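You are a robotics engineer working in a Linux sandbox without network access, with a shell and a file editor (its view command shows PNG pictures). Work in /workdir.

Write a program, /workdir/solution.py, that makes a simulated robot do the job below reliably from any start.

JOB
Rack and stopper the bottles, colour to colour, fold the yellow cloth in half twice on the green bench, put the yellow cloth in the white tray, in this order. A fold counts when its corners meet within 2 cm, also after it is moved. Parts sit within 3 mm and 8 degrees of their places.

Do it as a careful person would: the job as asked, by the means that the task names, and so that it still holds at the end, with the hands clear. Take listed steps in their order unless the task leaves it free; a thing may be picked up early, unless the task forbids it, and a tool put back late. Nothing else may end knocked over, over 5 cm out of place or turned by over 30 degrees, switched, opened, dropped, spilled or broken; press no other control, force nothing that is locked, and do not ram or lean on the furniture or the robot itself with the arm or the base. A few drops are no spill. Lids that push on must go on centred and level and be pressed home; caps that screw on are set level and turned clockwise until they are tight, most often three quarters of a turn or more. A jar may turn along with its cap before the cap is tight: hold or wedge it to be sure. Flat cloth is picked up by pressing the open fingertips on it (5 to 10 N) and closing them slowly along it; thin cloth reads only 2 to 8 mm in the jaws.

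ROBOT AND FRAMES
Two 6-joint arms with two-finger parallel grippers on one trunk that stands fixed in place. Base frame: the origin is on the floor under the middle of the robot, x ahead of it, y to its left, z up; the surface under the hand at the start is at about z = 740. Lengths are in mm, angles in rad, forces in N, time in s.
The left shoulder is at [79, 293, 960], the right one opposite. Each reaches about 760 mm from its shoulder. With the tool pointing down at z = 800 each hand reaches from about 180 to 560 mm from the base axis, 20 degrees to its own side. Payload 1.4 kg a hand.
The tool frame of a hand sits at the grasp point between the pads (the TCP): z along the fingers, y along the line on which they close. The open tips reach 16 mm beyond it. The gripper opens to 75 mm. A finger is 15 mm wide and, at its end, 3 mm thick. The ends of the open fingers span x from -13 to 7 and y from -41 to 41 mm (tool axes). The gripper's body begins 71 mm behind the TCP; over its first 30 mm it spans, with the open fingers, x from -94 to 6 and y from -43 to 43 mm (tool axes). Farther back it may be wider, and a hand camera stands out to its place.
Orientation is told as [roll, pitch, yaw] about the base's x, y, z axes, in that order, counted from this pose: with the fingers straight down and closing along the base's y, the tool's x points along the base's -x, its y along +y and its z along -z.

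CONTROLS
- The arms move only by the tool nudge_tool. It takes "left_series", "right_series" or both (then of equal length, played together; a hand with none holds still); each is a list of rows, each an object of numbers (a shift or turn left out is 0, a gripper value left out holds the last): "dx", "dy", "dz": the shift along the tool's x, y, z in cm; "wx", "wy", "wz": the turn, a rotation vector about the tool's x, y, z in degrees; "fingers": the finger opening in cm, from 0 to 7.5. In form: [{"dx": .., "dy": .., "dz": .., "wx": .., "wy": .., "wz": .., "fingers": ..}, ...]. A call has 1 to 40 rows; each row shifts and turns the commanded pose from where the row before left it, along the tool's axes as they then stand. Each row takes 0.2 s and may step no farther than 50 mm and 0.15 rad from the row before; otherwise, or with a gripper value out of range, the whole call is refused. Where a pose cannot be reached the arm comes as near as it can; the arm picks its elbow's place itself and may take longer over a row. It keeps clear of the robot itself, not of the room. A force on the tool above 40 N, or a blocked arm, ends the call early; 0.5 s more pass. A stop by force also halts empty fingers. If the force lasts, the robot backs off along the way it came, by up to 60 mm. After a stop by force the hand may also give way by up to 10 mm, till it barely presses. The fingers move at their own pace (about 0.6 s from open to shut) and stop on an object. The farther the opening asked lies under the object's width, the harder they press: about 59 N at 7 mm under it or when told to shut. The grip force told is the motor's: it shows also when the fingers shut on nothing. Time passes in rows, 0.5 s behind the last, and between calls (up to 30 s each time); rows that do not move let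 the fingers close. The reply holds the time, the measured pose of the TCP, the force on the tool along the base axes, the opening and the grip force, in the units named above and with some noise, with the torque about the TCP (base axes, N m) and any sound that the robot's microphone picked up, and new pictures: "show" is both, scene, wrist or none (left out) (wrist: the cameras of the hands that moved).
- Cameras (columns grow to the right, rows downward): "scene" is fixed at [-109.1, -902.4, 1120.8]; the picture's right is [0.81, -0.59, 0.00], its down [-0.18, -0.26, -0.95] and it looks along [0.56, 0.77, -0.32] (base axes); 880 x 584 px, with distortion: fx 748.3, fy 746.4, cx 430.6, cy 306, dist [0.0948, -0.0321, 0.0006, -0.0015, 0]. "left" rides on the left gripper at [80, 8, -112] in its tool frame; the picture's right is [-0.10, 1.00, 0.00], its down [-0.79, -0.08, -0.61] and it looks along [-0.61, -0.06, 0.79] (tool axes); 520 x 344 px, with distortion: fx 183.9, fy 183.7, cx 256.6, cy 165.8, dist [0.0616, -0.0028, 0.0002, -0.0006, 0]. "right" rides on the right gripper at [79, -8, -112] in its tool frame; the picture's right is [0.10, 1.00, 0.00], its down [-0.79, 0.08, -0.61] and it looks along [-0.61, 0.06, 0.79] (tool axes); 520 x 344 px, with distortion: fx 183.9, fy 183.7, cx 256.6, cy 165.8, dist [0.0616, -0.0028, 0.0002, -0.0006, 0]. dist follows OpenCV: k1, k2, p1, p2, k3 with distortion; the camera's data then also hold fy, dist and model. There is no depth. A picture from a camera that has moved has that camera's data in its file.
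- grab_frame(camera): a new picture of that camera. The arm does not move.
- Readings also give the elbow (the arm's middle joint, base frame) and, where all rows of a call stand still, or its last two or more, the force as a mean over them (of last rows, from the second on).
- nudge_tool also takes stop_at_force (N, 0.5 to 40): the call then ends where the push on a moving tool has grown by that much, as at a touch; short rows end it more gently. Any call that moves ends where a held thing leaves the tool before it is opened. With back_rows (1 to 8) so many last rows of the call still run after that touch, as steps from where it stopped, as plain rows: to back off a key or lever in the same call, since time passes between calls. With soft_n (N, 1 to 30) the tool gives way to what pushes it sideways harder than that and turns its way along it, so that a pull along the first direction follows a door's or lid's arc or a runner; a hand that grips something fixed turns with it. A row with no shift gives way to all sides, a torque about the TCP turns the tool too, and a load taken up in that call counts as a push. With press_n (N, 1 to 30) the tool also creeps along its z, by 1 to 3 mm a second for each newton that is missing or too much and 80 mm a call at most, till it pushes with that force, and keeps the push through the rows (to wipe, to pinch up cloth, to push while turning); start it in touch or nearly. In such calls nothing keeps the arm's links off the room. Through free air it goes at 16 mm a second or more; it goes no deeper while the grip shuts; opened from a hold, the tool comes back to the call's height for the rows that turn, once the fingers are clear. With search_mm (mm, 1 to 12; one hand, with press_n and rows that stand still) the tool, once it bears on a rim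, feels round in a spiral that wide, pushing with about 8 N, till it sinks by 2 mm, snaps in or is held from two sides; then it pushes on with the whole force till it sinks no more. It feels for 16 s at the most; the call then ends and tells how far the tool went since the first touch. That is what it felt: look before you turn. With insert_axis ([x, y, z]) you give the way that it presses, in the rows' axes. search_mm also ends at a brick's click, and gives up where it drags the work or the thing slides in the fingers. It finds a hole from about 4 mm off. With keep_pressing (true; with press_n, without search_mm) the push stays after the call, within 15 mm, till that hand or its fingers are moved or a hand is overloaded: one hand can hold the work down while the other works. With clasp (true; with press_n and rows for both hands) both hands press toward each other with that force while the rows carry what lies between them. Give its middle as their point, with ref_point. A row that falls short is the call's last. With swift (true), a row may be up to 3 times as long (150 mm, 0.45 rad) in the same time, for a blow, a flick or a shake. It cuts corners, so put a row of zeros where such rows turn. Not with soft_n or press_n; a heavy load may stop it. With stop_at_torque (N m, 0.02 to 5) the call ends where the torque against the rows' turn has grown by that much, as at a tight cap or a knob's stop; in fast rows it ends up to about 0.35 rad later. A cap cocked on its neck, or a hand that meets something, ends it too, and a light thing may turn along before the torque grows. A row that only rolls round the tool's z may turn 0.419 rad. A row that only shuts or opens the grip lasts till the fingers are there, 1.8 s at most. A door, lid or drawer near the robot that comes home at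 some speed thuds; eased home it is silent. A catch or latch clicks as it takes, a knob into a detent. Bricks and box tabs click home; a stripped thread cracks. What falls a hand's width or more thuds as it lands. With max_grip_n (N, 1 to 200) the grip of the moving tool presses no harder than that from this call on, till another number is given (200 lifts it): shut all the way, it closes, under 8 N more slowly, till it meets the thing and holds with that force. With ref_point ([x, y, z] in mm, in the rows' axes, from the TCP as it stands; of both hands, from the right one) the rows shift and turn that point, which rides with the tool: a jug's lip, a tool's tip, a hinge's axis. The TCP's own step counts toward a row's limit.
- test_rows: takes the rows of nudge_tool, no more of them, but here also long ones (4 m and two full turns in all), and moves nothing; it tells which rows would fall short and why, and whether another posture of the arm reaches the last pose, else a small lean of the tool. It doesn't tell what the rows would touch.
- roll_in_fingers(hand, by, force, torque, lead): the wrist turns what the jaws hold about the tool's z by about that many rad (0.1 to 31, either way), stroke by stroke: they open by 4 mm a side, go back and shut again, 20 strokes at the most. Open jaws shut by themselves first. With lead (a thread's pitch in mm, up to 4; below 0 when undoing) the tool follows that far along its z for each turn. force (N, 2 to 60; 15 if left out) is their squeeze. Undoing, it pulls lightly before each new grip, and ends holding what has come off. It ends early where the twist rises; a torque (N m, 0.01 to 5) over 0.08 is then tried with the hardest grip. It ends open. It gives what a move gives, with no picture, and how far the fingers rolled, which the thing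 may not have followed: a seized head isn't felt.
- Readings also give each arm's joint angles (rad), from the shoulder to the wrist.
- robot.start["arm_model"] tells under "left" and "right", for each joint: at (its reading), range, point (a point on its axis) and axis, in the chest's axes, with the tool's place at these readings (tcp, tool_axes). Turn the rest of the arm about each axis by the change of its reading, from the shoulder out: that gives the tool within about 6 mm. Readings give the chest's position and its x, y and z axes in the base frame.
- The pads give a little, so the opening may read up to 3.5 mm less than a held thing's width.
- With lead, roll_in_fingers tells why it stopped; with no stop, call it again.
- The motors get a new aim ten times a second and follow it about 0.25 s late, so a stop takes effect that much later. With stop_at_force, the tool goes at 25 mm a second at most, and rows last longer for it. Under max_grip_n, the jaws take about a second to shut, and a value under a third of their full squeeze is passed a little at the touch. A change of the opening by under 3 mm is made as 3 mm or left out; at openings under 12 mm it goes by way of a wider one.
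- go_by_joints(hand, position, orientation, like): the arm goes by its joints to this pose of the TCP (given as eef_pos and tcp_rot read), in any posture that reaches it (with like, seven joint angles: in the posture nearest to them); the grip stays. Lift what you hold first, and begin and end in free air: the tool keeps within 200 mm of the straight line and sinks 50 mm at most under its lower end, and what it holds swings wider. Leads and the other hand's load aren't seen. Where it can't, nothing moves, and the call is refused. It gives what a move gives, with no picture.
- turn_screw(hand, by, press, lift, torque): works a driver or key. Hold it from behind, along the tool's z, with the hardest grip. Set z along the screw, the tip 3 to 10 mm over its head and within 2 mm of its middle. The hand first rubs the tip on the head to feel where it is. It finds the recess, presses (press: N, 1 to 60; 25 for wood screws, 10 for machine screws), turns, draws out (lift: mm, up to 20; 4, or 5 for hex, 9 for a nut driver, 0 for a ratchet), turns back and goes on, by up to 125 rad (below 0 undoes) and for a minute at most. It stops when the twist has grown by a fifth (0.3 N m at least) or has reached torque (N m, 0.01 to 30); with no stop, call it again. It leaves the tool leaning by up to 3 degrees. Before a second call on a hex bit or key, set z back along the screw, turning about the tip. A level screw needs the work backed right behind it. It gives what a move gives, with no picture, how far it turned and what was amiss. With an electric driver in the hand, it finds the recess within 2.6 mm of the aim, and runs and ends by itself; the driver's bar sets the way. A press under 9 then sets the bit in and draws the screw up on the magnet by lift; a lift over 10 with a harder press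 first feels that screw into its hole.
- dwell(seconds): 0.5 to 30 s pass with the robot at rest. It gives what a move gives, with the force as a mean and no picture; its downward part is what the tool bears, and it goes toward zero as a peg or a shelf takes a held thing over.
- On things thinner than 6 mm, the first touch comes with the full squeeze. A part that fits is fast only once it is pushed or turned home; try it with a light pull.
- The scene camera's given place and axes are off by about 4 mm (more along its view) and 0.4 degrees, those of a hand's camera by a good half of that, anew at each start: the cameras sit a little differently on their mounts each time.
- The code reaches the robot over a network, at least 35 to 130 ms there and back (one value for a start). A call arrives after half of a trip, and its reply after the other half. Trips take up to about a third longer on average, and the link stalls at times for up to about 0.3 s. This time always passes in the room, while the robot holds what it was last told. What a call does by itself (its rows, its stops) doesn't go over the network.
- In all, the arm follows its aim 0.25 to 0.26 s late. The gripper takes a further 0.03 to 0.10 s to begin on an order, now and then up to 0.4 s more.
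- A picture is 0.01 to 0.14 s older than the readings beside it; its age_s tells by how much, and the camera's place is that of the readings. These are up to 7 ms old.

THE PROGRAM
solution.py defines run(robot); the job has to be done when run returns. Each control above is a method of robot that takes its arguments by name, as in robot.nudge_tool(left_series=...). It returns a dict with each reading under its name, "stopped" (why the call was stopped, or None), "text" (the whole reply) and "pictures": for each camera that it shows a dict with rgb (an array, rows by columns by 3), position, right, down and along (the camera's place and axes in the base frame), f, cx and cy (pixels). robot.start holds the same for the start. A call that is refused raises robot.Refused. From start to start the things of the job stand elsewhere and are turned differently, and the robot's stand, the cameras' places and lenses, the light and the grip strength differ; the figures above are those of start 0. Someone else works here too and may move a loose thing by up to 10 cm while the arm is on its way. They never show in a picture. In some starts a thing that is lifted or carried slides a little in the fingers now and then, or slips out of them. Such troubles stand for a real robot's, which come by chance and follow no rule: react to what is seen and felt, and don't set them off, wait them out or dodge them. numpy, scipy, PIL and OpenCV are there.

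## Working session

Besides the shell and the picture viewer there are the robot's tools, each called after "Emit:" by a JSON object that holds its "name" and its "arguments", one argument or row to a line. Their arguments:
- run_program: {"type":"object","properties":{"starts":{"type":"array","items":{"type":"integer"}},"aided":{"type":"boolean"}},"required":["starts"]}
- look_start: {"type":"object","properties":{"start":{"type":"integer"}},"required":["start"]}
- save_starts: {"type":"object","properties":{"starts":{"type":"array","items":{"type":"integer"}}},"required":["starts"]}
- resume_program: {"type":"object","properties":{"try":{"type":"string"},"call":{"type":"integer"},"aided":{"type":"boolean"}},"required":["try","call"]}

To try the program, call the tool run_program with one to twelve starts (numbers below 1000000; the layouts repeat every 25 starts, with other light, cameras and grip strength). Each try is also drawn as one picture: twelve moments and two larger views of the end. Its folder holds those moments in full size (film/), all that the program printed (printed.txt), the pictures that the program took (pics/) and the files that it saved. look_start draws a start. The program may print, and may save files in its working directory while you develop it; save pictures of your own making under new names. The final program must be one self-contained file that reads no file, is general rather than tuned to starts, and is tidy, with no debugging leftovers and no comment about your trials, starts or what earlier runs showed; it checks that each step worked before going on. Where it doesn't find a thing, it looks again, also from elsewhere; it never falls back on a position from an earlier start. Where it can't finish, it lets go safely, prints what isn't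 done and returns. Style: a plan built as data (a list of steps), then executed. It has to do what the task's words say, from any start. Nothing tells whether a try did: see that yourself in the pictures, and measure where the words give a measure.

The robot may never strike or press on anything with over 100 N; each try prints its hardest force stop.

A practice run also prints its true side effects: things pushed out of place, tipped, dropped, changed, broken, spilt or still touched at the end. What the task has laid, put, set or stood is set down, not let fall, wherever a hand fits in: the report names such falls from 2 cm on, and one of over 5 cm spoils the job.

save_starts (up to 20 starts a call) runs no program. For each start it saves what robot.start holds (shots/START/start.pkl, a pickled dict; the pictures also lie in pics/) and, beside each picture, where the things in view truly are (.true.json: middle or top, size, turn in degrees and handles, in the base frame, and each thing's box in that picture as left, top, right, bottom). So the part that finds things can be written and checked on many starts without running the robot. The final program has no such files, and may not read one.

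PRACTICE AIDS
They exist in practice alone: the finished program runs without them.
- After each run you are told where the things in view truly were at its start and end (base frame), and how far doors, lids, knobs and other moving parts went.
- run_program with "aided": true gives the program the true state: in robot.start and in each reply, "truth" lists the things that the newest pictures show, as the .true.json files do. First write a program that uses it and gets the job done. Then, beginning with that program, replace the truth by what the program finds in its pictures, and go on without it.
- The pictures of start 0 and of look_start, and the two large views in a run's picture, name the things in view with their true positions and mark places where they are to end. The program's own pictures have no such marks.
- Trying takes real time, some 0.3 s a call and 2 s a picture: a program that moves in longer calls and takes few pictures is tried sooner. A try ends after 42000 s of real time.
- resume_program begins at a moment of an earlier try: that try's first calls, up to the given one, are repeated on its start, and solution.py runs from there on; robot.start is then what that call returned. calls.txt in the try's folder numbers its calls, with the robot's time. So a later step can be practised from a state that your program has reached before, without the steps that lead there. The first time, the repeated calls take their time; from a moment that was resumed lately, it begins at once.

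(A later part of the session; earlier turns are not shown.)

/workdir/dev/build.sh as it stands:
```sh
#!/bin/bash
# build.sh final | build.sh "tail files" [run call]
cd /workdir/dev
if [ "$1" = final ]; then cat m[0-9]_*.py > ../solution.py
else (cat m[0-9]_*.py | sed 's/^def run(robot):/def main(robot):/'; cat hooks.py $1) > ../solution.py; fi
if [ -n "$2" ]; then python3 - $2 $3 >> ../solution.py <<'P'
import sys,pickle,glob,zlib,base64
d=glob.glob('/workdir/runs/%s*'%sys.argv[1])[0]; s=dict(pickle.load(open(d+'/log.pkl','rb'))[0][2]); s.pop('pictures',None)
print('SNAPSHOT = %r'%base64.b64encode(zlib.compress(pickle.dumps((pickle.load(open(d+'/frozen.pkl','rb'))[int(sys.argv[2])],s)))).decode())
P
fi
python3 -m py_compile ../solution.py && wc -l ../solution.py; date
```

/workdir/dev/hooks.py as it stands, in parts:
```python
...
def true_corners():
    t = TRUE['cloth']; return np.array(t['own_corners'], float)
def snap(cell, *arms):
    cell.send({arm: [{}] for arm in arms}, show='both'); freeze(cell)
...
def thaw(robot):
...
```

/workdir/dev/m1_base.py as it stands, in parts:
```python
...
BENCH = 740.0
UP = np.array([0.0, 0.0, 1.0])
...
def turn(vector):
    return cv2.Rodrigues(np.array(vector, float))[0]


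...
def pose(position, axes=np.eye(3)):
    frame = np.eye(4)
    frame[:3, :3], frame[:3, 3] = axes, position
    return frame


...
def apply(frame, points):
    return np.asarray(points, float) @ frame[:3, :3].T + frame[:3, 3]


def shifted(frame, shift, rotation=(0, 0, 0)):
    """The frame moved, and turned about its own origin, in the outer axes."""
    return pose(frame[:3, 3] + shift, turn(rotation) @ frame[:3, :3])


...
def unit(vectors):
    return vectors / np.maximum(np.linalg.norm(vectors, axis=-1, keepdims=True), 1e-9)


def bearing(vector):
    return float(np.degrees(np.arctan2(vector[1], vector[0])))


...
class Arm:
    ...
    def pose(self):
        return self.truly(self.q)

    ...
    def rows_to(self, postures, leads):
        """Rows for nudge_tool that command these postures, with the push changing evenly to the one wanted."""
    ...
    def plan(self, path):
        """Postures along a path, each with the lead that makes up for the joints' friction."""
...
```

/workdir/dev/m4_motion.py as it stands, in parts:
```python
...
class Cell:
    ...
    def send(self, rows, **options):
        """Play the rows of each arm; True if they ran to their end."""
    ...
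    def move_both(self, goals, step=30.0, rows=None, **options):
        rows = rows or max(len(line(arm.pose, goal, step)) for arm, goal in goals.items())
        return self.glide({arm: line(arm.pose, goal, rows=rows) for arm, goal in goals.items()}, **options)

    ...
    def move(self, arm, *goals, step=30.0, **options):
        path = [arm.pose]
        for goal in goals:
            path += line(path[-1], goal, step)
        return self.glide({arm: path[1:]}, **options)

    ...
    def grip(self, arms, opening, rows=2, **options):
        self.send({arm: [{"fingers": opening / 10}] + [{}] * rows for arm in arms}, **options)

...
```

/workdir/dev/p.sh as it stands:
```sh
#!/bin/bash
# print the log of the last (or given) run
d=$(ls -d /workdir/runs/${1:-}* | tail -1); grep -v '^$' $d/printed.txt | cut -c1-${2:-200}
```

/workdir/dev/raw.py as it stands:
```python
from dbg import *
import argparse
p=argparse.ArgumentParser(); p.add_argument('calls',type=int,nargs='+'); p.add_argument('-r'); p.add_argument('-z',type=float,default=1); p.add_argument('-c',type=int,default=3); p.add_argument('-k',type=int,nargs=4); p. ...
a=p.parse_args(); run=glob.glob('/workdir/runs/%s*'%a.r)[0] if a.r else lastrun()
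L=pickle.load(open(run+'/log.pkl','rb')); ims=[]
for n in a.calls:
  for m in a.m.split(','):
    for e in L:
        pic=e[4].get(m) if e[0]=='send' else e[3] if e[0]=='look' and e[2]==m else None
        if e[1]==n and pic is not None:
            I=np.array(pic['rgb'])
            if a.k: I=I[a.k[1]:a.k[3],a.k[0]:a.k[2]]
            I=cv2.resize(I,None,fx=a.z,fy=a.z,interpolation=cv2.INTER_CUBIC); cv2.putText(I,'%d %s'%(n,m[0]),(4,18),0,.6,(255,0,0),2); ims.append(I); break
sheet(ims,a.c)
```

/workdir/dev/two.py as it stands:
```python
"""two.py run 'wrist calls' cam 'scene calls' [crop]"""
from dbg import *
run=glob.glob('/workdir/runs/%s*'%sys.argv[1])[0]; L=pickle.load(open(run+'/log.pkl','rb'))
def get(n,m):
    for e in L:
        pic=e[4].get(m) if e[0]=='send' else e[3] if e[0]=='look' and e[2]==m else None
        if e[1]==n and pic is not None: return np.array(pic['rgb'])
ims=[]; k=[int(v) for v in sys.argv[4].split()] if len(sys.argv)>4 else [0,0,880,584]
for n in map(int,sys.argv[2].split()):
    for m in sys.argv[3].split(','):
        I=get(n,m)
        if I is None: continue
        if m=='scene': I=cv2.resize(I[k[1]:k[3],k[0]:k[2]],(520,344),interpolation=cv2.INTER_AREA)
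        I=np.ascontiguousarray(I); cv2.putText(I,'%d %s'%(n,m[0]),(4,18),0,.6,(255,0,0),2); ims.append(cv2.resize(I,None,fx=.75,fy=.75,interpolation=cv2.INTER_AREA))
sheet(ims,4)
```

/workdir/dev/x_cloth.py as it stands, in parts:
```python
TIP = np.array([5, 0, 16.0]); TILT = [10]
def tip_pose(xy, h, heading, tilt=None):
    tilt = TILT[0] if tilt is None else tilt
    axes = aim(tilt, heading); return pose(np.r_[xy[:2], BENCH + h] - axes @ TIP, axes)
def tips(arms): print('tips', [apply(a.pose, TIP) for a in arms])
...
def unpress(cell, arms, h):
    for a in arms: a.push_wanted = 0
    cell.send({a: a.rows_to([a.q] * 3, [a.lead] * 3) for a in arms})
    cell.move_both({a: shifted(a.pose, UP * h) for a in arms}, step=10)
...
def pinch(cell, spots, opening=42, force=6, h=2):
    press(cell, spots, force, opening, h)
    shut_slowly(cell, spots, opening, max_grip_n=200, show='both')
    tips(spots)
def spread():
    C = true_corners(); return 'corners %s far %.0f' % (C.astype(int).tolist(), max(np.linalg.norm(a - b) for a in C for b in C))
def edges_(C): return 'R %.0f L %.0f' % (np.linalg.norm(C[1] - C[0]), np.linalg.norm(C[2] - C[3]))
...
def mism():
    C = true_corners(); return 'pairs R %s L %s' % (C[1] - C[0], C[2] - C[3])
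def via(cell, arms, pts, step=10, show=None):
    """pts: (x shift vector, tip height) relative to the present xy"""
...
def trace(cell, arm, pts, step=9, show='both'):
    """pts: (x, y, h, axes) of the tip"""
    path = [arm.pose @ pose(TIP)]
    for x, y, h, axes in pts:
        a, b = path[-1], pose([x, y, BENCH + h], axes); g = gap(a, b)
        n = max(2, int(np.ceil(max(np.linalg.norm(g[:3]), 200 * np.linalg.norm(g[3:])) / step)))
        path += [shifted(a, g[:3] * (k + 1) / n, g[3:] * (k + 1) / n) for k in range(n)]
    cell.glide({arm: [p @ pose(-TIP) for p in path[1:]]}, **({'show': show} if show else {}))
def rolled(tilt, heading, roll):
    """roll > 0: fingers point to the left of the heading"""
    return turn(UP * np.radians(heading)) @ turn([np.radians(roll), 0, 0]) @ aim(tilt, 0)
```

View /workdir/pics/a.png

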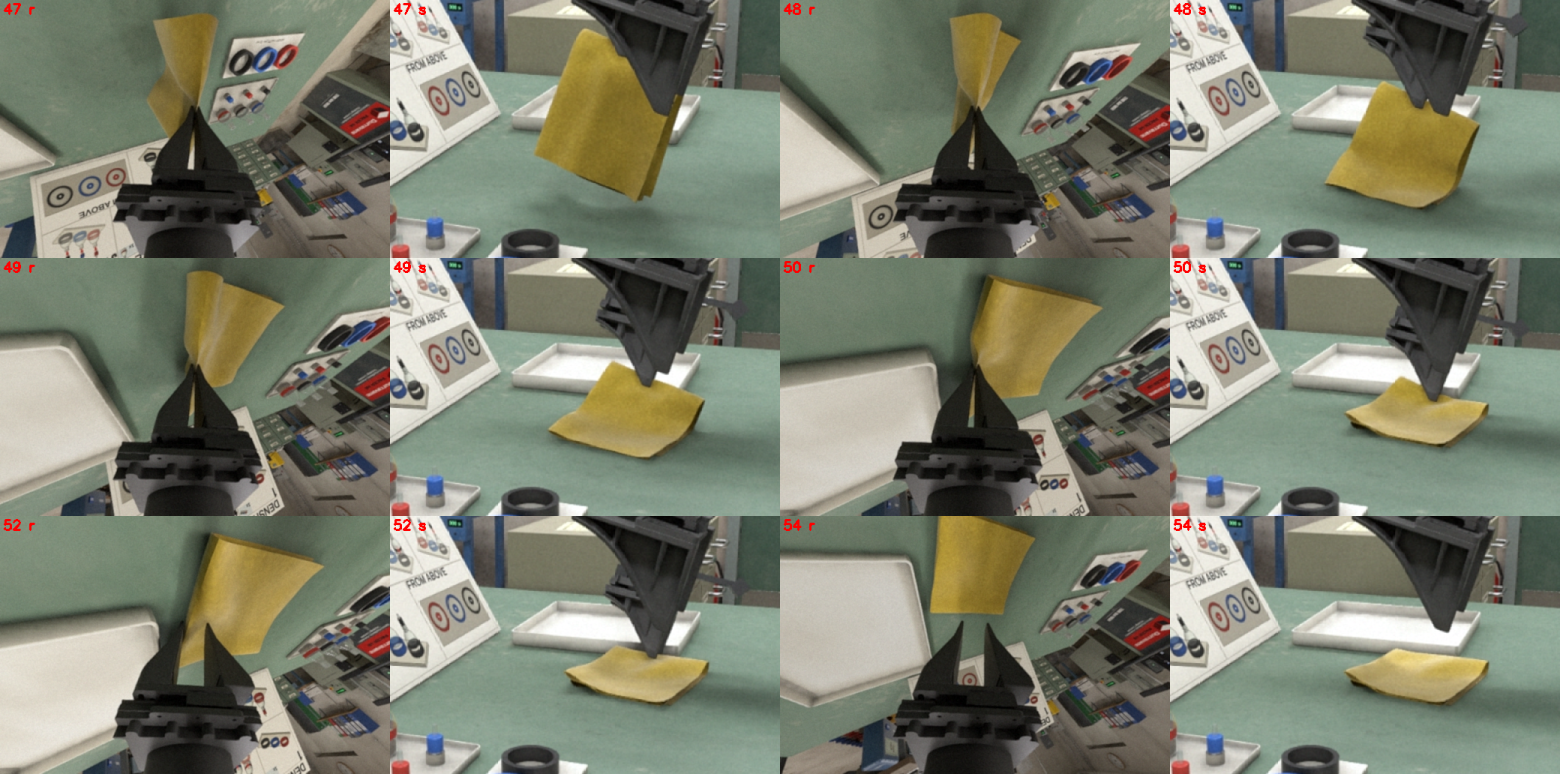

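```bash
cd /workdir/dev; python3 - <<'P'
from dbg import *
L=pickle.load(open(glob.glob('/workdir/runs/021*')[0]+'/log.pkl','rb'))
t=L[-1][2]['truth']
for x in (t if isinstance(t,list) else [v for w in t.values() for v in w]):
    if x['name']=='yellow cloth': print(x)
P
python3 raw.py 54 -r 021 -m right -k 130 0 390 172 -z 3 -c 2;  cp ../pics/a.png ../pics/b.png; python3 raw.py 54 -r 021 -m scene -k 410 300 670 472 -z 3 -c 1; python3 - <<'P'
import cv2,numpy as np
a,b=cv2.imread('/workdir/pics/a.png'),cv2.imread('/workdir/pics/b.png'); cv2.imwrite('/workdir/pics/a.png',np.hstack([b[:,:780],a]))
P
```

```text
{'name': 'yellow cloth', 'centre': [411.0, -58.0, 745.0], 'corners': [[357.0, 37.0, 750.0], [324.0, -124.0, 759.0], [466.0, -156.0, 754.0], [498.0, 8.0, 765.0]], 'top_z': 765.0, 'own_corners': [[351.0, 25.0, 741.0], [362.0, 36.0, 743.0], [358.0, 34.0, 744.0], [357.0, 37.0, 750.0]], 'lies_open': 0.26}
```

View /workdir/pics/a.png

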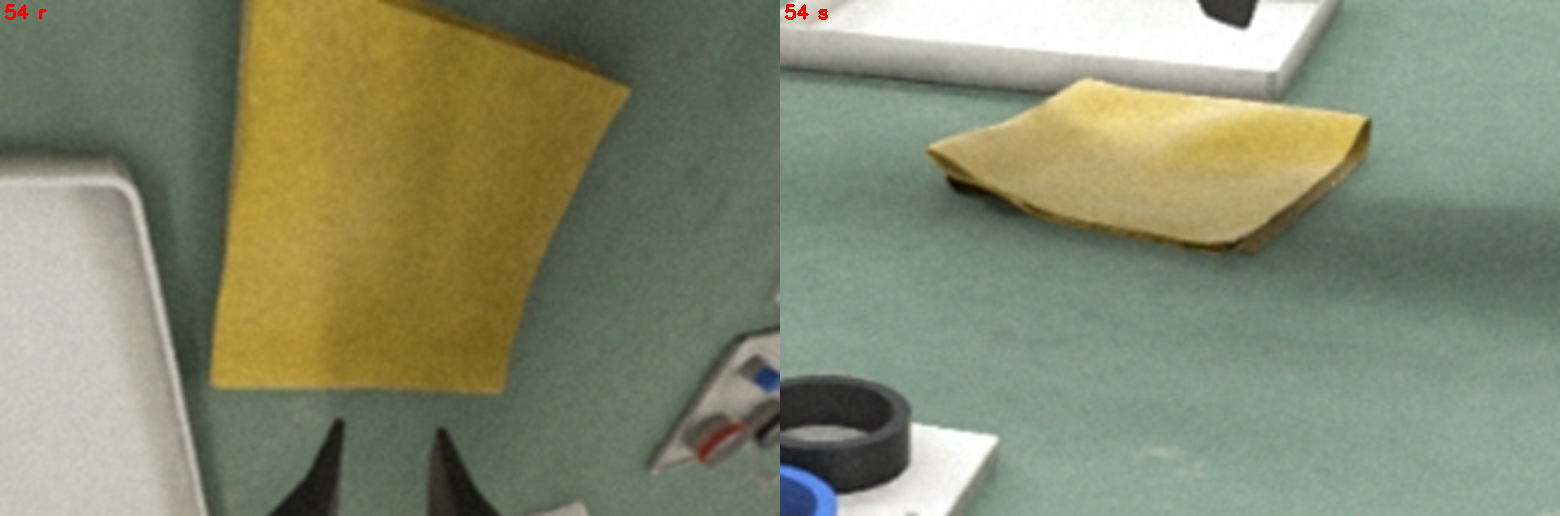

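```bash
cd /workdir/dev; cat > e11.py <<'P'
def main(robot):
    cell = thaw(robot); W = cell.world; L, R = cell.left, cell.right
    C = true_corners(); spots = {R: (np.array([400., -116]), -12.5)}
    cell.move(R, tip_pose(spots[R][0], 80, -12.5), fingers=42)
    pinch(cell, spots, h=5); print('RESULT pinched', spread(), R.width)
    unpress(cell, spots, 30); snap(cell, R); print('RESULT', spread())
    ax = rolled(15, 0, 25)
    trace(cell, R, [(440, -150, 80, ax)]); print('RESULT', spread())
    trace(cell, R, [(500, -230, 80, ax)]); print('RESULT', spread())
    trace(cell, R, [(510, -300, 60, ax)]); print('RESULT', spread())
    trace(cell, R, [(510, -360, 20, rolled(15, 0, 10))]); print('RESULT laid', spread())
    cell.grip([R], 26); snap(cell, R); print('RESULT', spread())
    cell.move(R, shifted(R.pose, UP * 120), step=12); snap(cell, R); print('RESULT left', spread())
P
./build.sh "x_cloth.py e11.py" 021 54
```

```text
1207 ../solution.py
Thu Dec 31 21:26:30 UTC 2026
```

Emit:
{"name": "resume_program", "arguments": {
  "try": "021_start5",
  "call": 54,
  "aided": true
}}

```text
start 5: the program ran to its end; ended at 167 s after 17 calls; force stops 0; side effects: none; picture: runs/022_start5/film.png
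truly, at the start (base frame, mm): bottle rack middle [440.0, 360.0, 753.0], turned -90.0 degrees; red density bottle middle [620.0, 288.0, 783.0], turned -90.0 degrees; red stopper middle [550.0, 360.0, 765.0], turned -90.0 degrees; blue density bottle middle [620.0, 432.0, 783.0], turned -90.0 degrees; blue stopper middle [550.0, 288.0, 765.0], turned -90.0 degrees; black density bottle middle [620.0, 360.0, 783.0], turned -90.0 degrees; black stopper middle [550.0, 432.0, 765.0], turned -90.0 degrees; yellow cloth middle [514.0, 40.0, 741.0], its own corners [[367.0, -126.0, 741.0], [664.0, -129.0, 742.0], [662.0, 210.0, 741.0], [364.0, 206.0, 746.0]], 100% lying open; green bench top [520.0, 40.0, 740.0], turned -90.0 degrees; cloth tray top [510.0, -290.0, 744.0], turned -90.0 degrees; white tray middle [510.0, -290.0, 752.0], turned -90.0 degrees
truly, at the end (base frame, mm): bottle rack middle [440.0, 360.0, 753.0], turned -90.0 degrees; red density bottle middle [620.0, 288.0, 783.0], turned -90.0 degrees; red stopper middle [550.0, 360.0, 765.0], turned -90.0 degrees; blue density bottle middle [620.0, 432.0, 783.0], turned -90.0 degrees; blue stopper middle [550.0, 288.0, 765.0], turned -90.0 degrees; black density bottle middle [620.0, 360.0, 783.0], turned -90.0 degrees; black stopper middle [550.0, 432.0, 765.0], turned -90.0 degrees; yellow cloth middle [478.0, -263.0, 752.0], its own corners [[381.0, -209.0, 745.0], [385.0, -192.0, 748.0], [383.0, -197.0, 749.0], [395.0, -285.0, 753.0]], 30% lying open; green bench top [520.0, 40.0, 740.0], turned -90.0 degrees; cloth tray top [510.0, -290.0, 744.0], turned -90.0 degrees; white tray middle [510.0, -290.0, 752.0], turned -90.0 degrees; bottle tray middle [590.0, 360.0, 748.0], turned -90.0 degrees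; delivery note middle [640.0, -765.0, 862.0], its own corners [[527.0, -704.0, 862.0], [545.0, -851.0, 862.0], [753.0, -826.0, 862.0], [735.0, -679.0, 862.0]], 100% lying open; density bottle leaflet middle [784.0, -31.0, 873.0], turned -89.0 degrees; chest of test sheets this monday drawer middle [575.0, -766.0, 764.0], slid to 0.0 (shut 0.0, open 260.0)
truly, parts that move: chest of test sheets this monday drawer slides from 0 (shut) to 260 (open) mm: 0 at the start, 0 to 0 on the way, 0 at the end; chest of test sheets this tuesday drawer slides from 0 (shut) to 260 (open) mm: 0 at the start, 0 to 0 on the way, 0 at the end
```

```bash
cd /workdir/dev; ./p.sh 022 170 | grep -E "=====|RESULT|TROUBLE|Error|Trouble|^#|real|^ \["; python3 two.py 022 "60 63 64 65 66 67 69 71" right,scene "280 190 680 455"
```

```text
#55 135s move R[ 402.3 -114.8  836.9] t10 w42.3 F[-4. -2. -0.] 
#56 136s move_both<press:1134<pinch:1148 R[ 402.6 -115.9  797. ] t10 w42.3 F[3. 2. 2.] 
#57 137s move_both<press:1135<pinch:1148 R[ 399.5 -117.8  768.5] t10 w42.3 F[0. 1. 1.] 
#58 139s move_both<press:1136<pinch:1148 R[ 399.9 -117.7  761.6] t10 w42.3 F[-1. -1.  4.] 
#59 140s press<pinch:1148 R[ 399.2 -117.9  759.9] t10 w42.2 F[-2. -1.  9.] 
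#60 146s shut_slowly<pinch:1149 R[ 398.8 -118.7  760.2] t10 w1.5 F[0. 0. 9.] 
RESULT pinched corners [[351, 24, 741], [362, 35, 743], [357, 31, 744], [337, 3, 752]] far 42 1.5
#61 148s unpress R[ 399.9 -119.1  761.3] t10 w1.5 F[4. 2. 4.] 
#62 149s move_both<unpress:1142 R[ 400.5 -119.4  790.8] t10 w1.4 F[-0. -1. -2.] 
#63 150s snap R[ 400.5 -119.5  790.9] t10 w1.4 F[ 0. -0. -2.] 
RESULT corners [[353, 27, 741], [365, 38, 743], [359, 34, 744], [336, -2, 752]] far 50
#64 153s trace R[ 441.5 -157.9  836.4] t29 w1.4 F[ 5.  2. -3.] 
RESULT corners [[340, -13, 741], [348, 1, 743], [344, -4, 744], [336, -84, 758]] far 87
#65 156s trace R[ 499.8 -237.2  834.5] t29 w1.4 F[-8.  1. -0.] 
RESULT corners [[352, -112, 741], [353, -96, 743], [352, -102, 744], [373, -177, 778]] far 90
#66 158s trace R[ 511.  -307.   815.8] t29 w1.4 F[-0.  0. -0.] 
RESULT corners [[377, -174, 767], [381, -159, 770], [379, -165, 771], [393, -244, 753]] far 88
#67 161s trace R[ 510.9 -362.9  778.8] t18 w1.4 F[-2.  1.  2.] 
RESULT laid corners [[381, -209, 745], [385, -193, 748], [383, -197, 749], [395, -286, 751]] far 94
#68 162s grip R[ 510.9 -363.1  778.7] t18 w26.4 F[ 0. -0.  1.] 
#69 163s snap R[ 509.9 -362.9  777.5] t18 w26.4 F[-2.  1.  2.] 
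RESULT corners [[381, -209, 745], [385, -192, 748], [383, -197, 749], [395, -285, 753]] far 94
#70 166s move R[ 509.9 -363.   896.6] t18 w26.4 F[ 3. -1. -1.] 
#71 167s snap R[ 509.9 -363.   896.5] t18 w26.4 F[ 1. -0. -2.] 
RESULT left corners [[381, -209, 745], [385, -192, 748], [383, -197, 749], [395, -285, 753]] far 94
real time 131
```

View /workdir/pics/a.png

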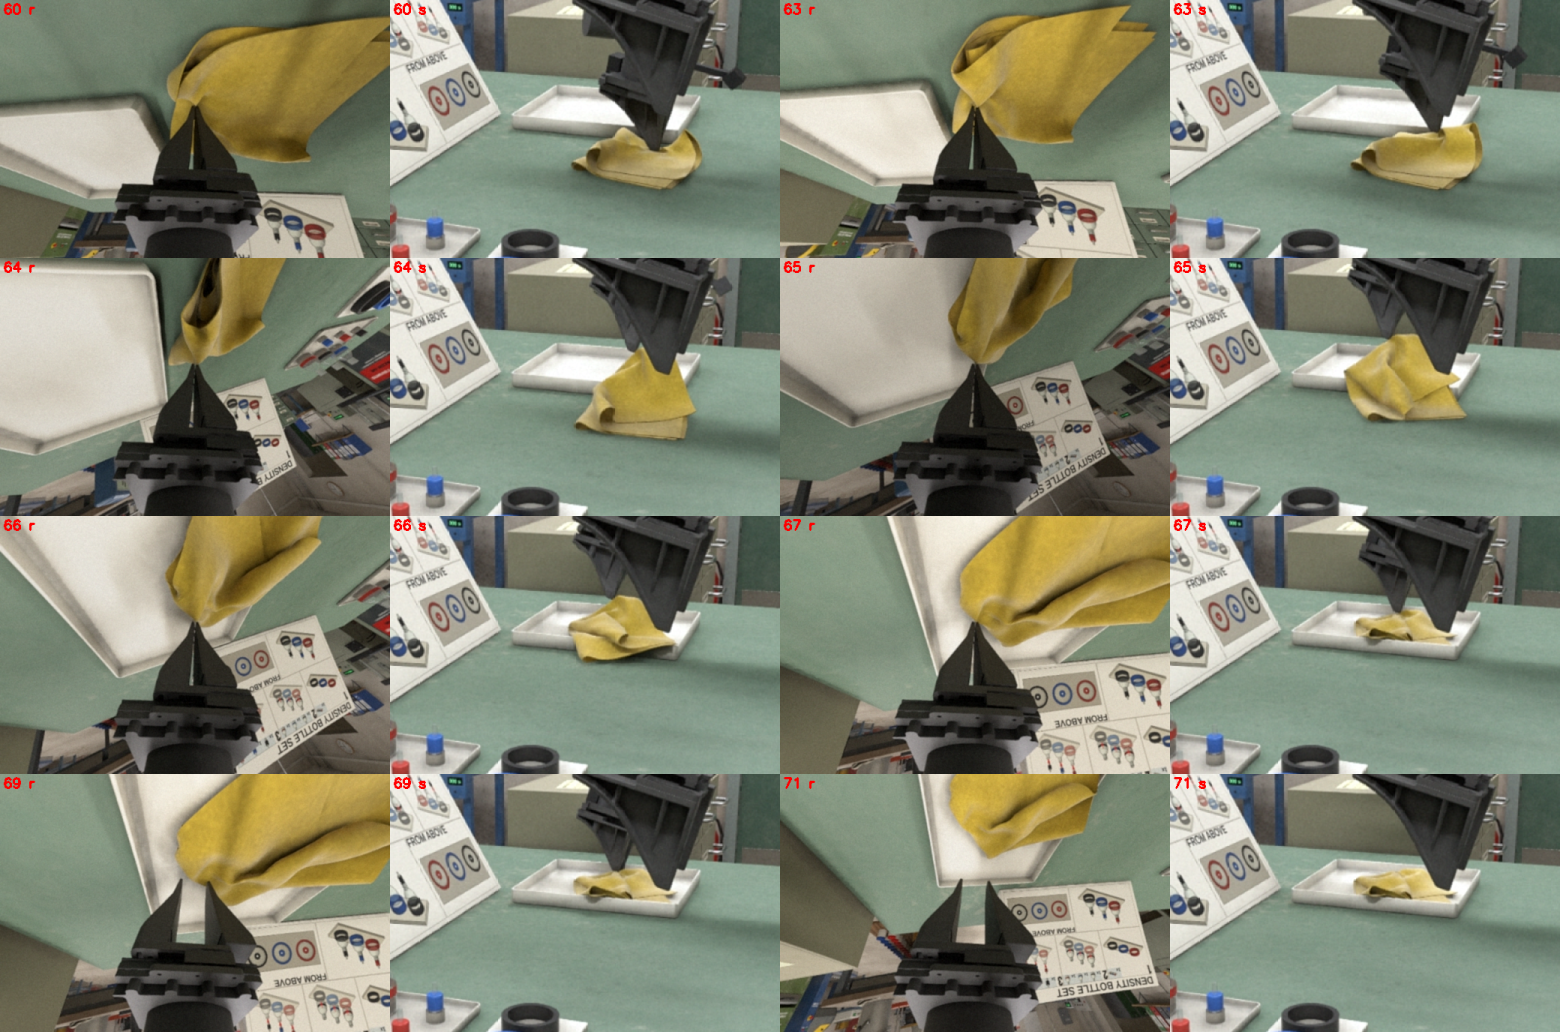

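```bash
cd /workdir/dev; cat >> x_cloth.py <<'P'
def scoop(cell, arm, foot, heading, roll=35, opening=36, h=2.0, tilt=10, rise=2):
    """lower finger (right of heading) under the nose"""
    ax = rolled(tilt, heading, roll); inward = turn(UP * np.radians(heading)) @ [0, 1, 0]
    def at(w, back=0, up=0): return pose(np.r_[foot, BENCH + h + up] - back * inward - ax @ (TIP + [0, -w / 2, 0]), ax)
    cell.move(arm, at(opening, 22, 50), fingers=opening)
    cell.move(arm, at(opening, 22, 6), step=10)
    cell.move(arm, at(opening, 20, 0), at(opening), step=4, free=False); snap(cell, arm)
    print('lower tip', apply(arm.pose, TIP + [0, -arm.width / 2, 0]))
    ws = list(np.linspace(opening, 12, int((opening - 12) / 3.3) + 1)[1:]) + [6, 0]
    postures, leads = arm.plan([at(w, 0, rise * (1 - w / opening)) for w in ws for _ in (0, 1)])
    rows = arm.rows_to(postures, leads); arm.lead = leads[-1]
    for k, w in enumerate(ws): rows[2 * k]['fingers'] = float(w) / 10
    cell.send({arm: rows + [{}] * 2}, show='both'); tips([arm])
P
cat > e11.py <<'P'
def main(robot):
    cell = thaw(robot); W = cell.world; L, R = cell.left, cell.right
    scoop(cell, R, [398.5, -131], -12.5); print('RESULT pinched', spread(), R.width)
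    cell.move(R, shifted(R.pose, UP * 30), step=8); snap(cell, R); print('RESULT', spread())
    ax = rolled(10, 0, 35)
    trace(cell, R, [(440, -150, 80, ax)]); print('RESULT', spread())
    trace(cell, R, [(520, -230, 80, ax)]); print('RESULT', spread())
    trace(cell, R, [(520, -300, 60, ax)]); print('RESULT', spread())
    trace(cell, R, [(510, -360, 20, rolled(10, 0, 15))]); print('RESULT laid', spread())
    cell.grip([R], 26); snap(cell, R); print('RESULT', spread())
    cell.move(R, shifted(R.pose, UP * 120), step=12); snap(cell, R); print('RESULT left', spread())
P
./build.sh "x_cloth.py e11.py" 021 54
```

```text
1218 ../solution.py
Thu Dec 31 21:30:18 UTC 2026
```

Emit:
{"name": "resume_program", "arguments": {
  "try": "021_start5",
  "call": 54,
  "aided": true
}}

```text
start 5: the program ran to its end; ended at 164 s after 15 calls; force stops 0; side effects: none; picture: runs/023_start5/film.png
truly, at the start (base frame, mm): bottle rack middle [440.0, 360.0, 753.0], turned -90.0 degrees; red density bottle middle [620.0, 288.0, 783.0], turned -90.0 degrees; red stopper middle [550.0, 360.0, 765.0], turned -90.0 degrees; blue density bottle middle [620.0, 432.0, 783.0], turned -90.0 degrees; blue stopper middle [550.0, 288.0, 765.0], turned -90.0 degrees; black density bottle middle [620.0, 360.0, 783.0], turned -90.0 degrees; black stopper middle [550.0, 432.0, 765.0], turned -90.0 degrees; yellow cloth middle [514.0, 40.0, 741.0], its own corners [[367.0, -126.0, 741.0], [664.0, -129.0, 742.0], [662.0, 210.0, 741.0], [364.0, 206.0, 746.0]], 100% lying open; green bench top [520.0, 40.0, 740.0], turned -90.0 degrees; cloth tray top [510.0, -290.0, 744.0], turned -90.0 degrees; white tray middle [510.0, -290.0, 752.0], turned -90.0 degrees
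truly, at the end (base frame, mm): bottle rack middle [440.0, 360.0, 753.0], turned -90.0 degrees; red density bottle middle [620.0, 288.0, 783.0], turned -90.0 degrees; red stopper middle [550.0, 360.0, 765.0], turned -90.0 degrees; blue density bottle middle [620.0, 432.0, 783.0], turned -90.0 degrees; blue stopper middle [550.0, 288.0, 765.0], turned -90.0 degrees; black density bottle middle [620.0, 360.0, 783.0], turned -90.0 degrees; black stopper middle [550.0, 432.0, 765.0], turned -90.0 degrees; yellow cloth middle [506.0, -289.0, 748.0], its own corners [[434.0, -212.0, 745.0], [440.0, -206.0, 747.0], [438.0, -207.0, 748.0], [438.0, -206.0, 754.0]], 26% lying open; green bench top [520.0, 40.0, 740.0], turned -90.0 degrees; cloth tray top [510.0, -290.0, 744.0], turned -90.0 degrees; white tray middle [510.0, -290.0, 752.0], turned -90.0 degrees; bottle tray middle [590.0, 360.0, 748.0], turned -90.0 degrees; delivery note middle [640.0, -765.0, 862.0], its own corners [[527.0, -704.0, 862.0], [545.0, -851.0, 862.0], [753.0, -826.0, 862.0], [735.0, -679.0, 862.0]], 100% lying open; density bottle leaflet middle [784.0, -31.0, 873.0], turned -89.0 degrees; chest of test sheets this monday drawer middle [575.0, -766.0, 764.0], slid to 0.0 (shut 0.0, open 260.0)
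truly, parts that move: chest of test sheets this monday drawer slides from 0 (shut) to 260 (open) mm: 0 at the start, 0 to 0 on the way, 0 at the end; chest of test sheets this tuesday drawer slides from 0 (shut) to 260 (open) mm: 0 at the start, 0 to 0 on the way, 0 at the end
```

```bash
cd /workdir/dev; ./p.sh 023 170 | grep -E "=====|RESULT|TROUBLE|Error|Trouble|^#|real|^ \[|tip"; python3 two.py 023 "58 59 61 62 63 64 65 69" right,scene "280 190 680 455"
```

```text
#55 134s move<scoop:1198 R[ 396.1 -146.9  814.9] t36 w36.4 F[0. 0. 3.] 
#56 136s move<scoop:1199 R[ 398.5 -146.5  775.5] t37 w36.2 F[0. 1. 3.] 
#57 139s move<scoop:1200 R[ 403.3 -128.   766.7] t36 w36.4 F[-2. -2.  3.] 
#58 140s snap<scoop:1200 R[ 403.1 -127.6  766.7] t36 w36.4 F[-2. -1.  3.] 
lower tip [ 399.8 -132.3  742.6]
#59 145s scoop R[ 400.7 -134.6  762.4] t38 w3.7 F[1. 1. 4.] 
tips [array([ 400.7, -124.4,  749.1])]
RESULT pinched corners [[351, 26, 741], [362, 37, 743], [358, 35, 744], [357, 36, 750]] far 16 3.7
#60 146s move R[ 402.  -133.7  794.7] t39 w3.6 F[ 0.  1. -3.] 
#61 147s snap R[ 402.  -133.5  794.6] t39 w3.6 F[ 0.  1. -3.] 
RESULT corners [[349, 17, 741], [359, 29, 743], [356, 26, 744], [355, 28, 750]] far 16
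#62 149s trace R[ 441.6 -160.6  832.8] t36 w3.6 F[-5.  1. -0.] 
RESULT corners [[352, -59, 741], [359, -46, 743], [356, -49, 744], [355, -47, 750]] far 15
#63 153s trace R[ 521.9 -240.   833.5] t36 w3.6 F[-9.  2.  1.] 
RESULT corners [[427, -125, 741], [434, -111, 741], [431, -114, 742], [430, -112, 747]] far 16
#64 155s trace R[ 522.9 -309.1  813.9] t37 w3.6 F[-6.  3.  0.] 
RESULT corners [[434, -184, 745], [440, -178, 747], [437, -180, 748], [438, -178, 755]] far 12
#65 157s trace R[ 511.8 -361.3  776.8] t19 w3.6 F[ 6. -0. -0.] 
RESULT laid corners [[434, -212, 745], [441, -206, 747], [438, -208, 748], [438, -207, 754]] far 11
#66 159s grip R[ 511.3 -362.3  776.3] t18 w25.7 F[ 3. -1. -1.] 
#67 160s snap R[ 511.3 -362.3  776.3] t18 w25.7 F[ 3.  0. -1.] 
RESULT corners [[434, -212, 745], [440, -206, 747], [437, -207, 748], [438, -206, 754]] far 12
#68 163s move R[ 511.5 -362.1  895.8] t19 w25.7 F[-0. -0. -2.] 
#69 164s snap R[ 511.6 -362.2  896. ] t19 w25.7 F[ 1.  0. -2.] 
RESULT left corners [[434, -212, 745], [440, -206, 747], [438, -207, 748], [438, -206, 754]] far 12
real time 77
```

View /workdir/pics/a.png

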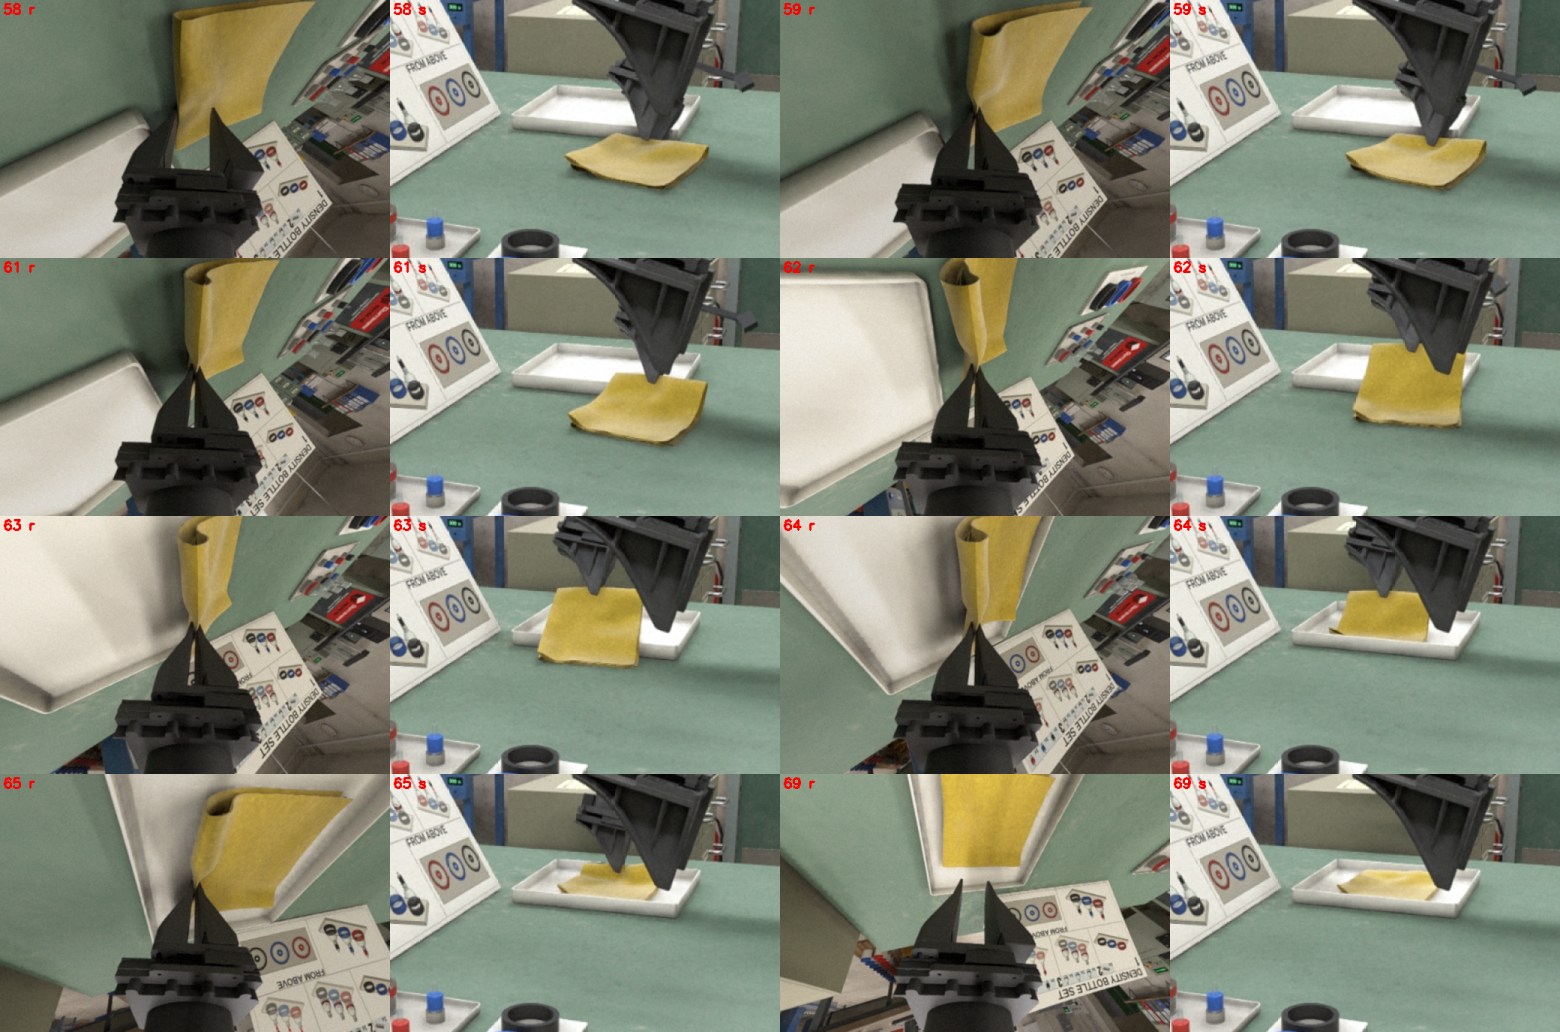

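```bash
cd /workdir/dev
cat > e8.py <<'P'
def main(robot):
    cell = thaw(robot); W = cell.world; L, R = cell.left, cell.right; A = [L, R]
    inset = 20; TILT[0] = PAR['tilt']
    C = C0 = true_corners()
    ml, mr = (C[3] + C[2])[:2] / 2, (C[0] + C[1])[:2] / 2; u = unit(ml - mr); b = bearing(u)
    spots = {L: (ml - inset * u + [PAR['l'], 0], b - 180), R: (mr + inset * u + [PAR['r'], 0], b)}
    cell.move_both({a: tip_pose(xy, 60, hd) for a, (xy, hd) in spots.items()}, fingers=42)
    pinch(cell, spots, PAR['opening'], PAR['force']); print('RESULT pinched', PAR, edges_(true_corners()), 'moved', (true_corners() - C0)[[0, 1, 3, 2], 0], L.width, R.width)
    unpress(cell, spots, 30); snap(cell, L, R)
    via(cell, A, [([-30, 0], 110), ([-90, 0], 160), ([-220, 0], 160)], 16, 'both'); print('RESULT hang', mism())
    via(cell, A, [([20, 0], 135), ([190, 0], 10)], 12, 'both'); print('RESULT laid', mism())
P
cat > v.sh <<'P'
#!/bin/bash
# v.sh tail run call "dict args"
cd /workdir/dev; echo "PAR = dict($4)" > par.py; ./build.sh "x_cloth.py par.py $1" $2 $3 | head -1
P
cat > r.sh <<'P'
#!/bin/bash
cd /workdir/dev; for r in "$@"; do echo "-- $r"; ./p.sh $r 190 | grep -E "=====|RESULT|TROUBLE|Error|Trouble"; done
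P
chmod +x v.sh r.sh; ./v.sh e8.py 014 18 "l=7,r=8,tilt=10,opening=42,force=6"
```

```text
1219 ../solution.py
```

Emit:
{"name": "resume_program", "arguments": {
  "try": "014_start5",
  "call": 18,
  "aided": true
}}

```text
start 5: the program ran to its end; ended at 71 s after 11 calls; force stops 0; side effects: bottle cloth is still touched; picture: runs/024_start5/film.png
truly, at the start (base frame, mm): bottle rack middle [440.0, 360.0, 753.0], turned -90.0 degrees; red density bottle middle [620.0, 288.0, 783.0], turned -90.0 degrees; red stopper middle [550.0, 360.0, 765.0], turned -90.0 degrees; blue density bottle middle [620.0, 432.0, 783.0], turned -90.0 degrees; blue stopper middle [550.0, 288.0, 765.0], turned -90.0 degrees; black density bottle middle [620.0, 360.0, 783.0], turned -90.0 degrees; black stopper middle [550.0, 432.0, 765.0], turned -90.0 degrees; yellow cloth middle [514.0, 40.0, 741.0], its own corners [[367.0, -126.0, 741.0], [664.0, -129.0, 742.0], [662.0, 210.0, 741.0], [364.0, 206.0, 746.0]], 100% lying open; green bench top [520.0, 40.0, 740.0], turned -90.0 degrees; cloth tray top [510.0, -290.0, 744.0], turned -90.0 degrees; white tray middle [510.0, -290.0, 752.0], turned -90.0 degrees
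truly, at the end (base frame, mm): bottle rack middle [440.0, 360.0, 753.0], turned -90.0 degrees; red density bottle middle [620.0, 288.0, 783.0], turned -90.0 degrees; red stopper middle [550.0, 360.0, 765.0], turned -90.0 degrees; blue density bottle middle [620.0, 432.0, 783.0], turned -90.0 degrees; blue stopper middle [550.0, 288.0, 765.0], turned -90.0 degrees; black density bottle middle [620.0, 360.0, 783.0], turned -90.0 degrees; black stopper middle [550.0, 432.0, 765.0], turned -90.0 degrees; yellow cloth middle [431.0, 41.0, 743.0], its own corners [[359.0, -131.0, 743.0], [364.0, -122.0, 741.0], [376.0, 216.0, 741.0], [357.0, 207.0, 746.0]], 51% lying open; cloth tray top [510.0, -290.0, 744.0], turned -90.0 degrees; white tray middle [510.0, -290.0, 752.0], turned -90.0 degrees; bottle tray middle [590.0, 360.0, 748.0], turned -90.0 degrees; density bottle leaflet middle [784.0, -31.0, 873.0], turned -89.0 degrees
```

```bash
cd /workdir/dev; ./v.sh e8.py 014 18 "l=-4,r=-4,tilt=25,opening=42,force=6"
```

```text
1219 ../solution.py
```

Emit:
{"name": "resume_program", "arguments": {
  "try": "014_start5",
  "call": 18,
  "aided": true
}}

```text
start 5: the program ran to its end; ended at 76 s after 11 calls; force stops 0; side effects: bottle cloth is still touched; picture: runs/025_start5/film.png
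truly, at the start (base frame, mm): bottle rack middle [440.0, 360.0, 753.0], turned -90.0 degrees; red density bottle middle [620.0, 288.0, 783.0], turned -90.0 degrees; red stopper middle [550.0, 360.0, 765.0], turned -90.0 degrees; blue density bottle middle [620.0, 432.0, 783.0], turned -90.0 degrees; blue stopper middle [550.0, 288.0, 765.0], turned -90.0 degrees; black density bottle middle [620.0, 360.0, 783.0], turned -90.0 degrees; black stopper middle [550.0, 432.0, 765.0], turned -90.0 degrees; yellow cloth middle [514.0, 40.0, 741.0], its own corners [[367.0, -126.0, 741.0], [664.0, -129.0, 742.0], [662.0, 210.0, 741.0], [364.0, 206.0, 746.0]], 100% lying open; green bench top [520.0, 40.0, 740.0], turned -90.0 degrees; cloth tray top [510.0, -290.0, 744.0], turned -90.0 degrees; white tray middle [510.0, -290.0, 752.0], turned -90.0 degrees
truly, at the end (base frame, mm): bottle rack middle [440.0, 360.0, 753.0], turned -90.0 degrees; red density bottle middle [620.0, 288.0, 783.0], turned -90.0 degrees; red stopper middle [550.0, 360.0, 765.0], turned -90.0 degrees; blue density bottle middle [620.0, 432.0, 783.0], turned -90.0 degrees; blue stopper middle [550.0, 288.0, 765.0], turned -90.0 degrees; black density bottle middle [620.0, 360.0, 783.0], turned -90.0 degrees; black stopper middle [550.0, 432.0, 765.0], turned -90.0 degrees; yellow cloth middle [413.0, 37.0, 743.0], its own corners [[362.0, -137.0, 742.0], [335.0, -128.0, 741.0], [346.0, 211.0, 741.0], [342.0, 199.0, 747.0]], 51% lying open; green bench top [520.0, 40.0, 740.0], turned -90.0 degrees; white tray middle [510.0, -290.0, 752.0], turned -90.0 degrees; bottle tray middle [590.0, 360.0, 748.0], turned -90.0 degrees; density bottle leaflet middle [784.0, -31.0, 873.0], turned -89.0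 degrees
```

```bash
cd /workdir/dev; ./r.sh 024 025
```

```text
-- 024
RESULT pinched {'l': 7, 'r': 8, 'tilt': 10, 'opening': 42, 'force': 6} R 262 L 240 moved [ 19. -16.  29. -29.] 2.2 2.0
RESULT hang pairs R [12. 11. -3.] L [15. 14. 19.]
RESULT laid pairs R [ 5.  9. -2.] L [19.  9. -5.]
-- 025
RESULT pinched {'l': -4, 'r': -4, 'tilt': 25, 'opening': 42, 'force': 6} R 264 L 262 moved [ 24.  -9.  15. -21.] 2.0 2.0
RESULT hang pairs R [ 10.  13. -31.] L [29.  9. -1.]
RESULT laid pairs R [-27.   8.  -1.] L [ 4. 12. -6.]
```

```bash
cd /workdir/dev; ./p.sh 025 170 | grep -A12 "^#19" | cut -c1-150; ./p.sh 024 170 | grep -A12 "^#19" | tail -6| cut -c1-150; python3 raw.py 24 27 -r 025 -m left,right -k 130 70 390 200 -z 2.0 -c 2; cp ../pics/a.png ../pics/b.png;  python3 raw.py 24 27 -r 024 -m left,right -k 130 70 390 200 -z 2.0 -c 2; python3 - <<'P'
import cv2,numpy as np
a,b=cv2.imread('/workdir/pics/a.png'),cv2.imread('/workdir/pics/b.png'); cv2.imwrite('/workdir/pics/a.png',np.vstack([b,a]))
P
```

```text
#19 44s move_both L[510.7 190.3 819.2] t25 w42.0 F[-6.  1.  0.] R[ 512.  -109.1  818.9] t25 w42.0 F[-8. -2.  1.] 
   CLOTH [[367, -126, 741], [664, -129, 742], [662, 210, 741], [364, 206, 746]] {'centre': [514.0, 40.0, 741.0], 'corners': [[662.0, 210.0, 741.0], [3
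#20 45s move_both<press:1134<pinch:1148 L[506.7 190.4 797.7] t25 w42.0 F[ 2. -0.  2.] R[ 511.5 -110.1  796. ] t25 w42.0 F[0. 0. 3.] 
   CLOTH [[367, -126, 741], [664, -129, 742], [662, 210, 741], [364, 206, 746]] 
#21 47s move_both<press:1135<pinch:1148 L[508.3 190.8 767.6] t25 w42.0 F[-0.  0.  2.] R[ 509.7 -110.8  764.5] t25 w42.0 F[-1.  1.  2.] 
#22 48s move_both<press:1136<pinch:1148 L[508.2 190.2 761.5] t25 w42.0 F[0. 0. 5.] R[ 508.6 -110.8  759.2] t25 w42.0 F[-3. -1.  4.] 
   CLOTH [[367, -126, 741], [664, -129, 742], [661, 210, 741], [364, 206, 746]] 
#23 50s press<pinch:1148 L[507.6 190.2 760. ] t25 w42.0 F[ 2.  0. 10.] R[ 507.7 -110.9  757.8] t25 w41.8 F[-5. -1.  8.] 
   CLOTH [[367, -126, 741], [664, -129, 742], [662, 210, 741], [364, 206, 746]] 
tips [array([507.5, 188.1, 743.4]), array([ 507.4, -108.7,  741.2])]
#24 62s shut_slowly<pinch:1149 L[508.3 188.3 760.2] t25 w2.0 F[1. 1. 9.] R[ 508.8 -109.6  757.8] t25 w2.0 F[-0.  0.  9.] 
   CLOTH [[391, -132, 741], [655, -127, 742], [641, 213, 741], [379, 205, 746]] 
tips [array([508.3, 186. , 743.6]), array([ 508.6, -107.3,  741.2])]
tips [array([519.1, 187.4, 743.2]), array([ 520.1, -108.5,  740.5])]
#24 58s shut_slowly<pinch:1149 L[517.7 185.4 759.8] t10 w2.2 F[ 3. -1.  9.] R[ 519.6 -107.1  757.2] t10 w2.0 F[-2. -1.  8.] 
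   CLOTH [[386, -128, 741], [648, -122, 742], [633, 217, 741], [393, 210, 746]] 
tips [array([517.5, 187.7, 743.2]), array([ 519.4, -109.3,  740.6])]
RESULT pinched {'l': 7, 'r': 8, 'tilt': 10, 'opening': 42, 'force': 6} R 262 L 240 moved [ 19. -16.  29. -29.] 2.2 2.0
#25 59s unpress L[517.6 185.3 761.3] t10 w2.2 F[-4.  1.  3.] R[ 520.3 -106.2  758.7] t10 w2.0 F[7. 2. 4.] 
```

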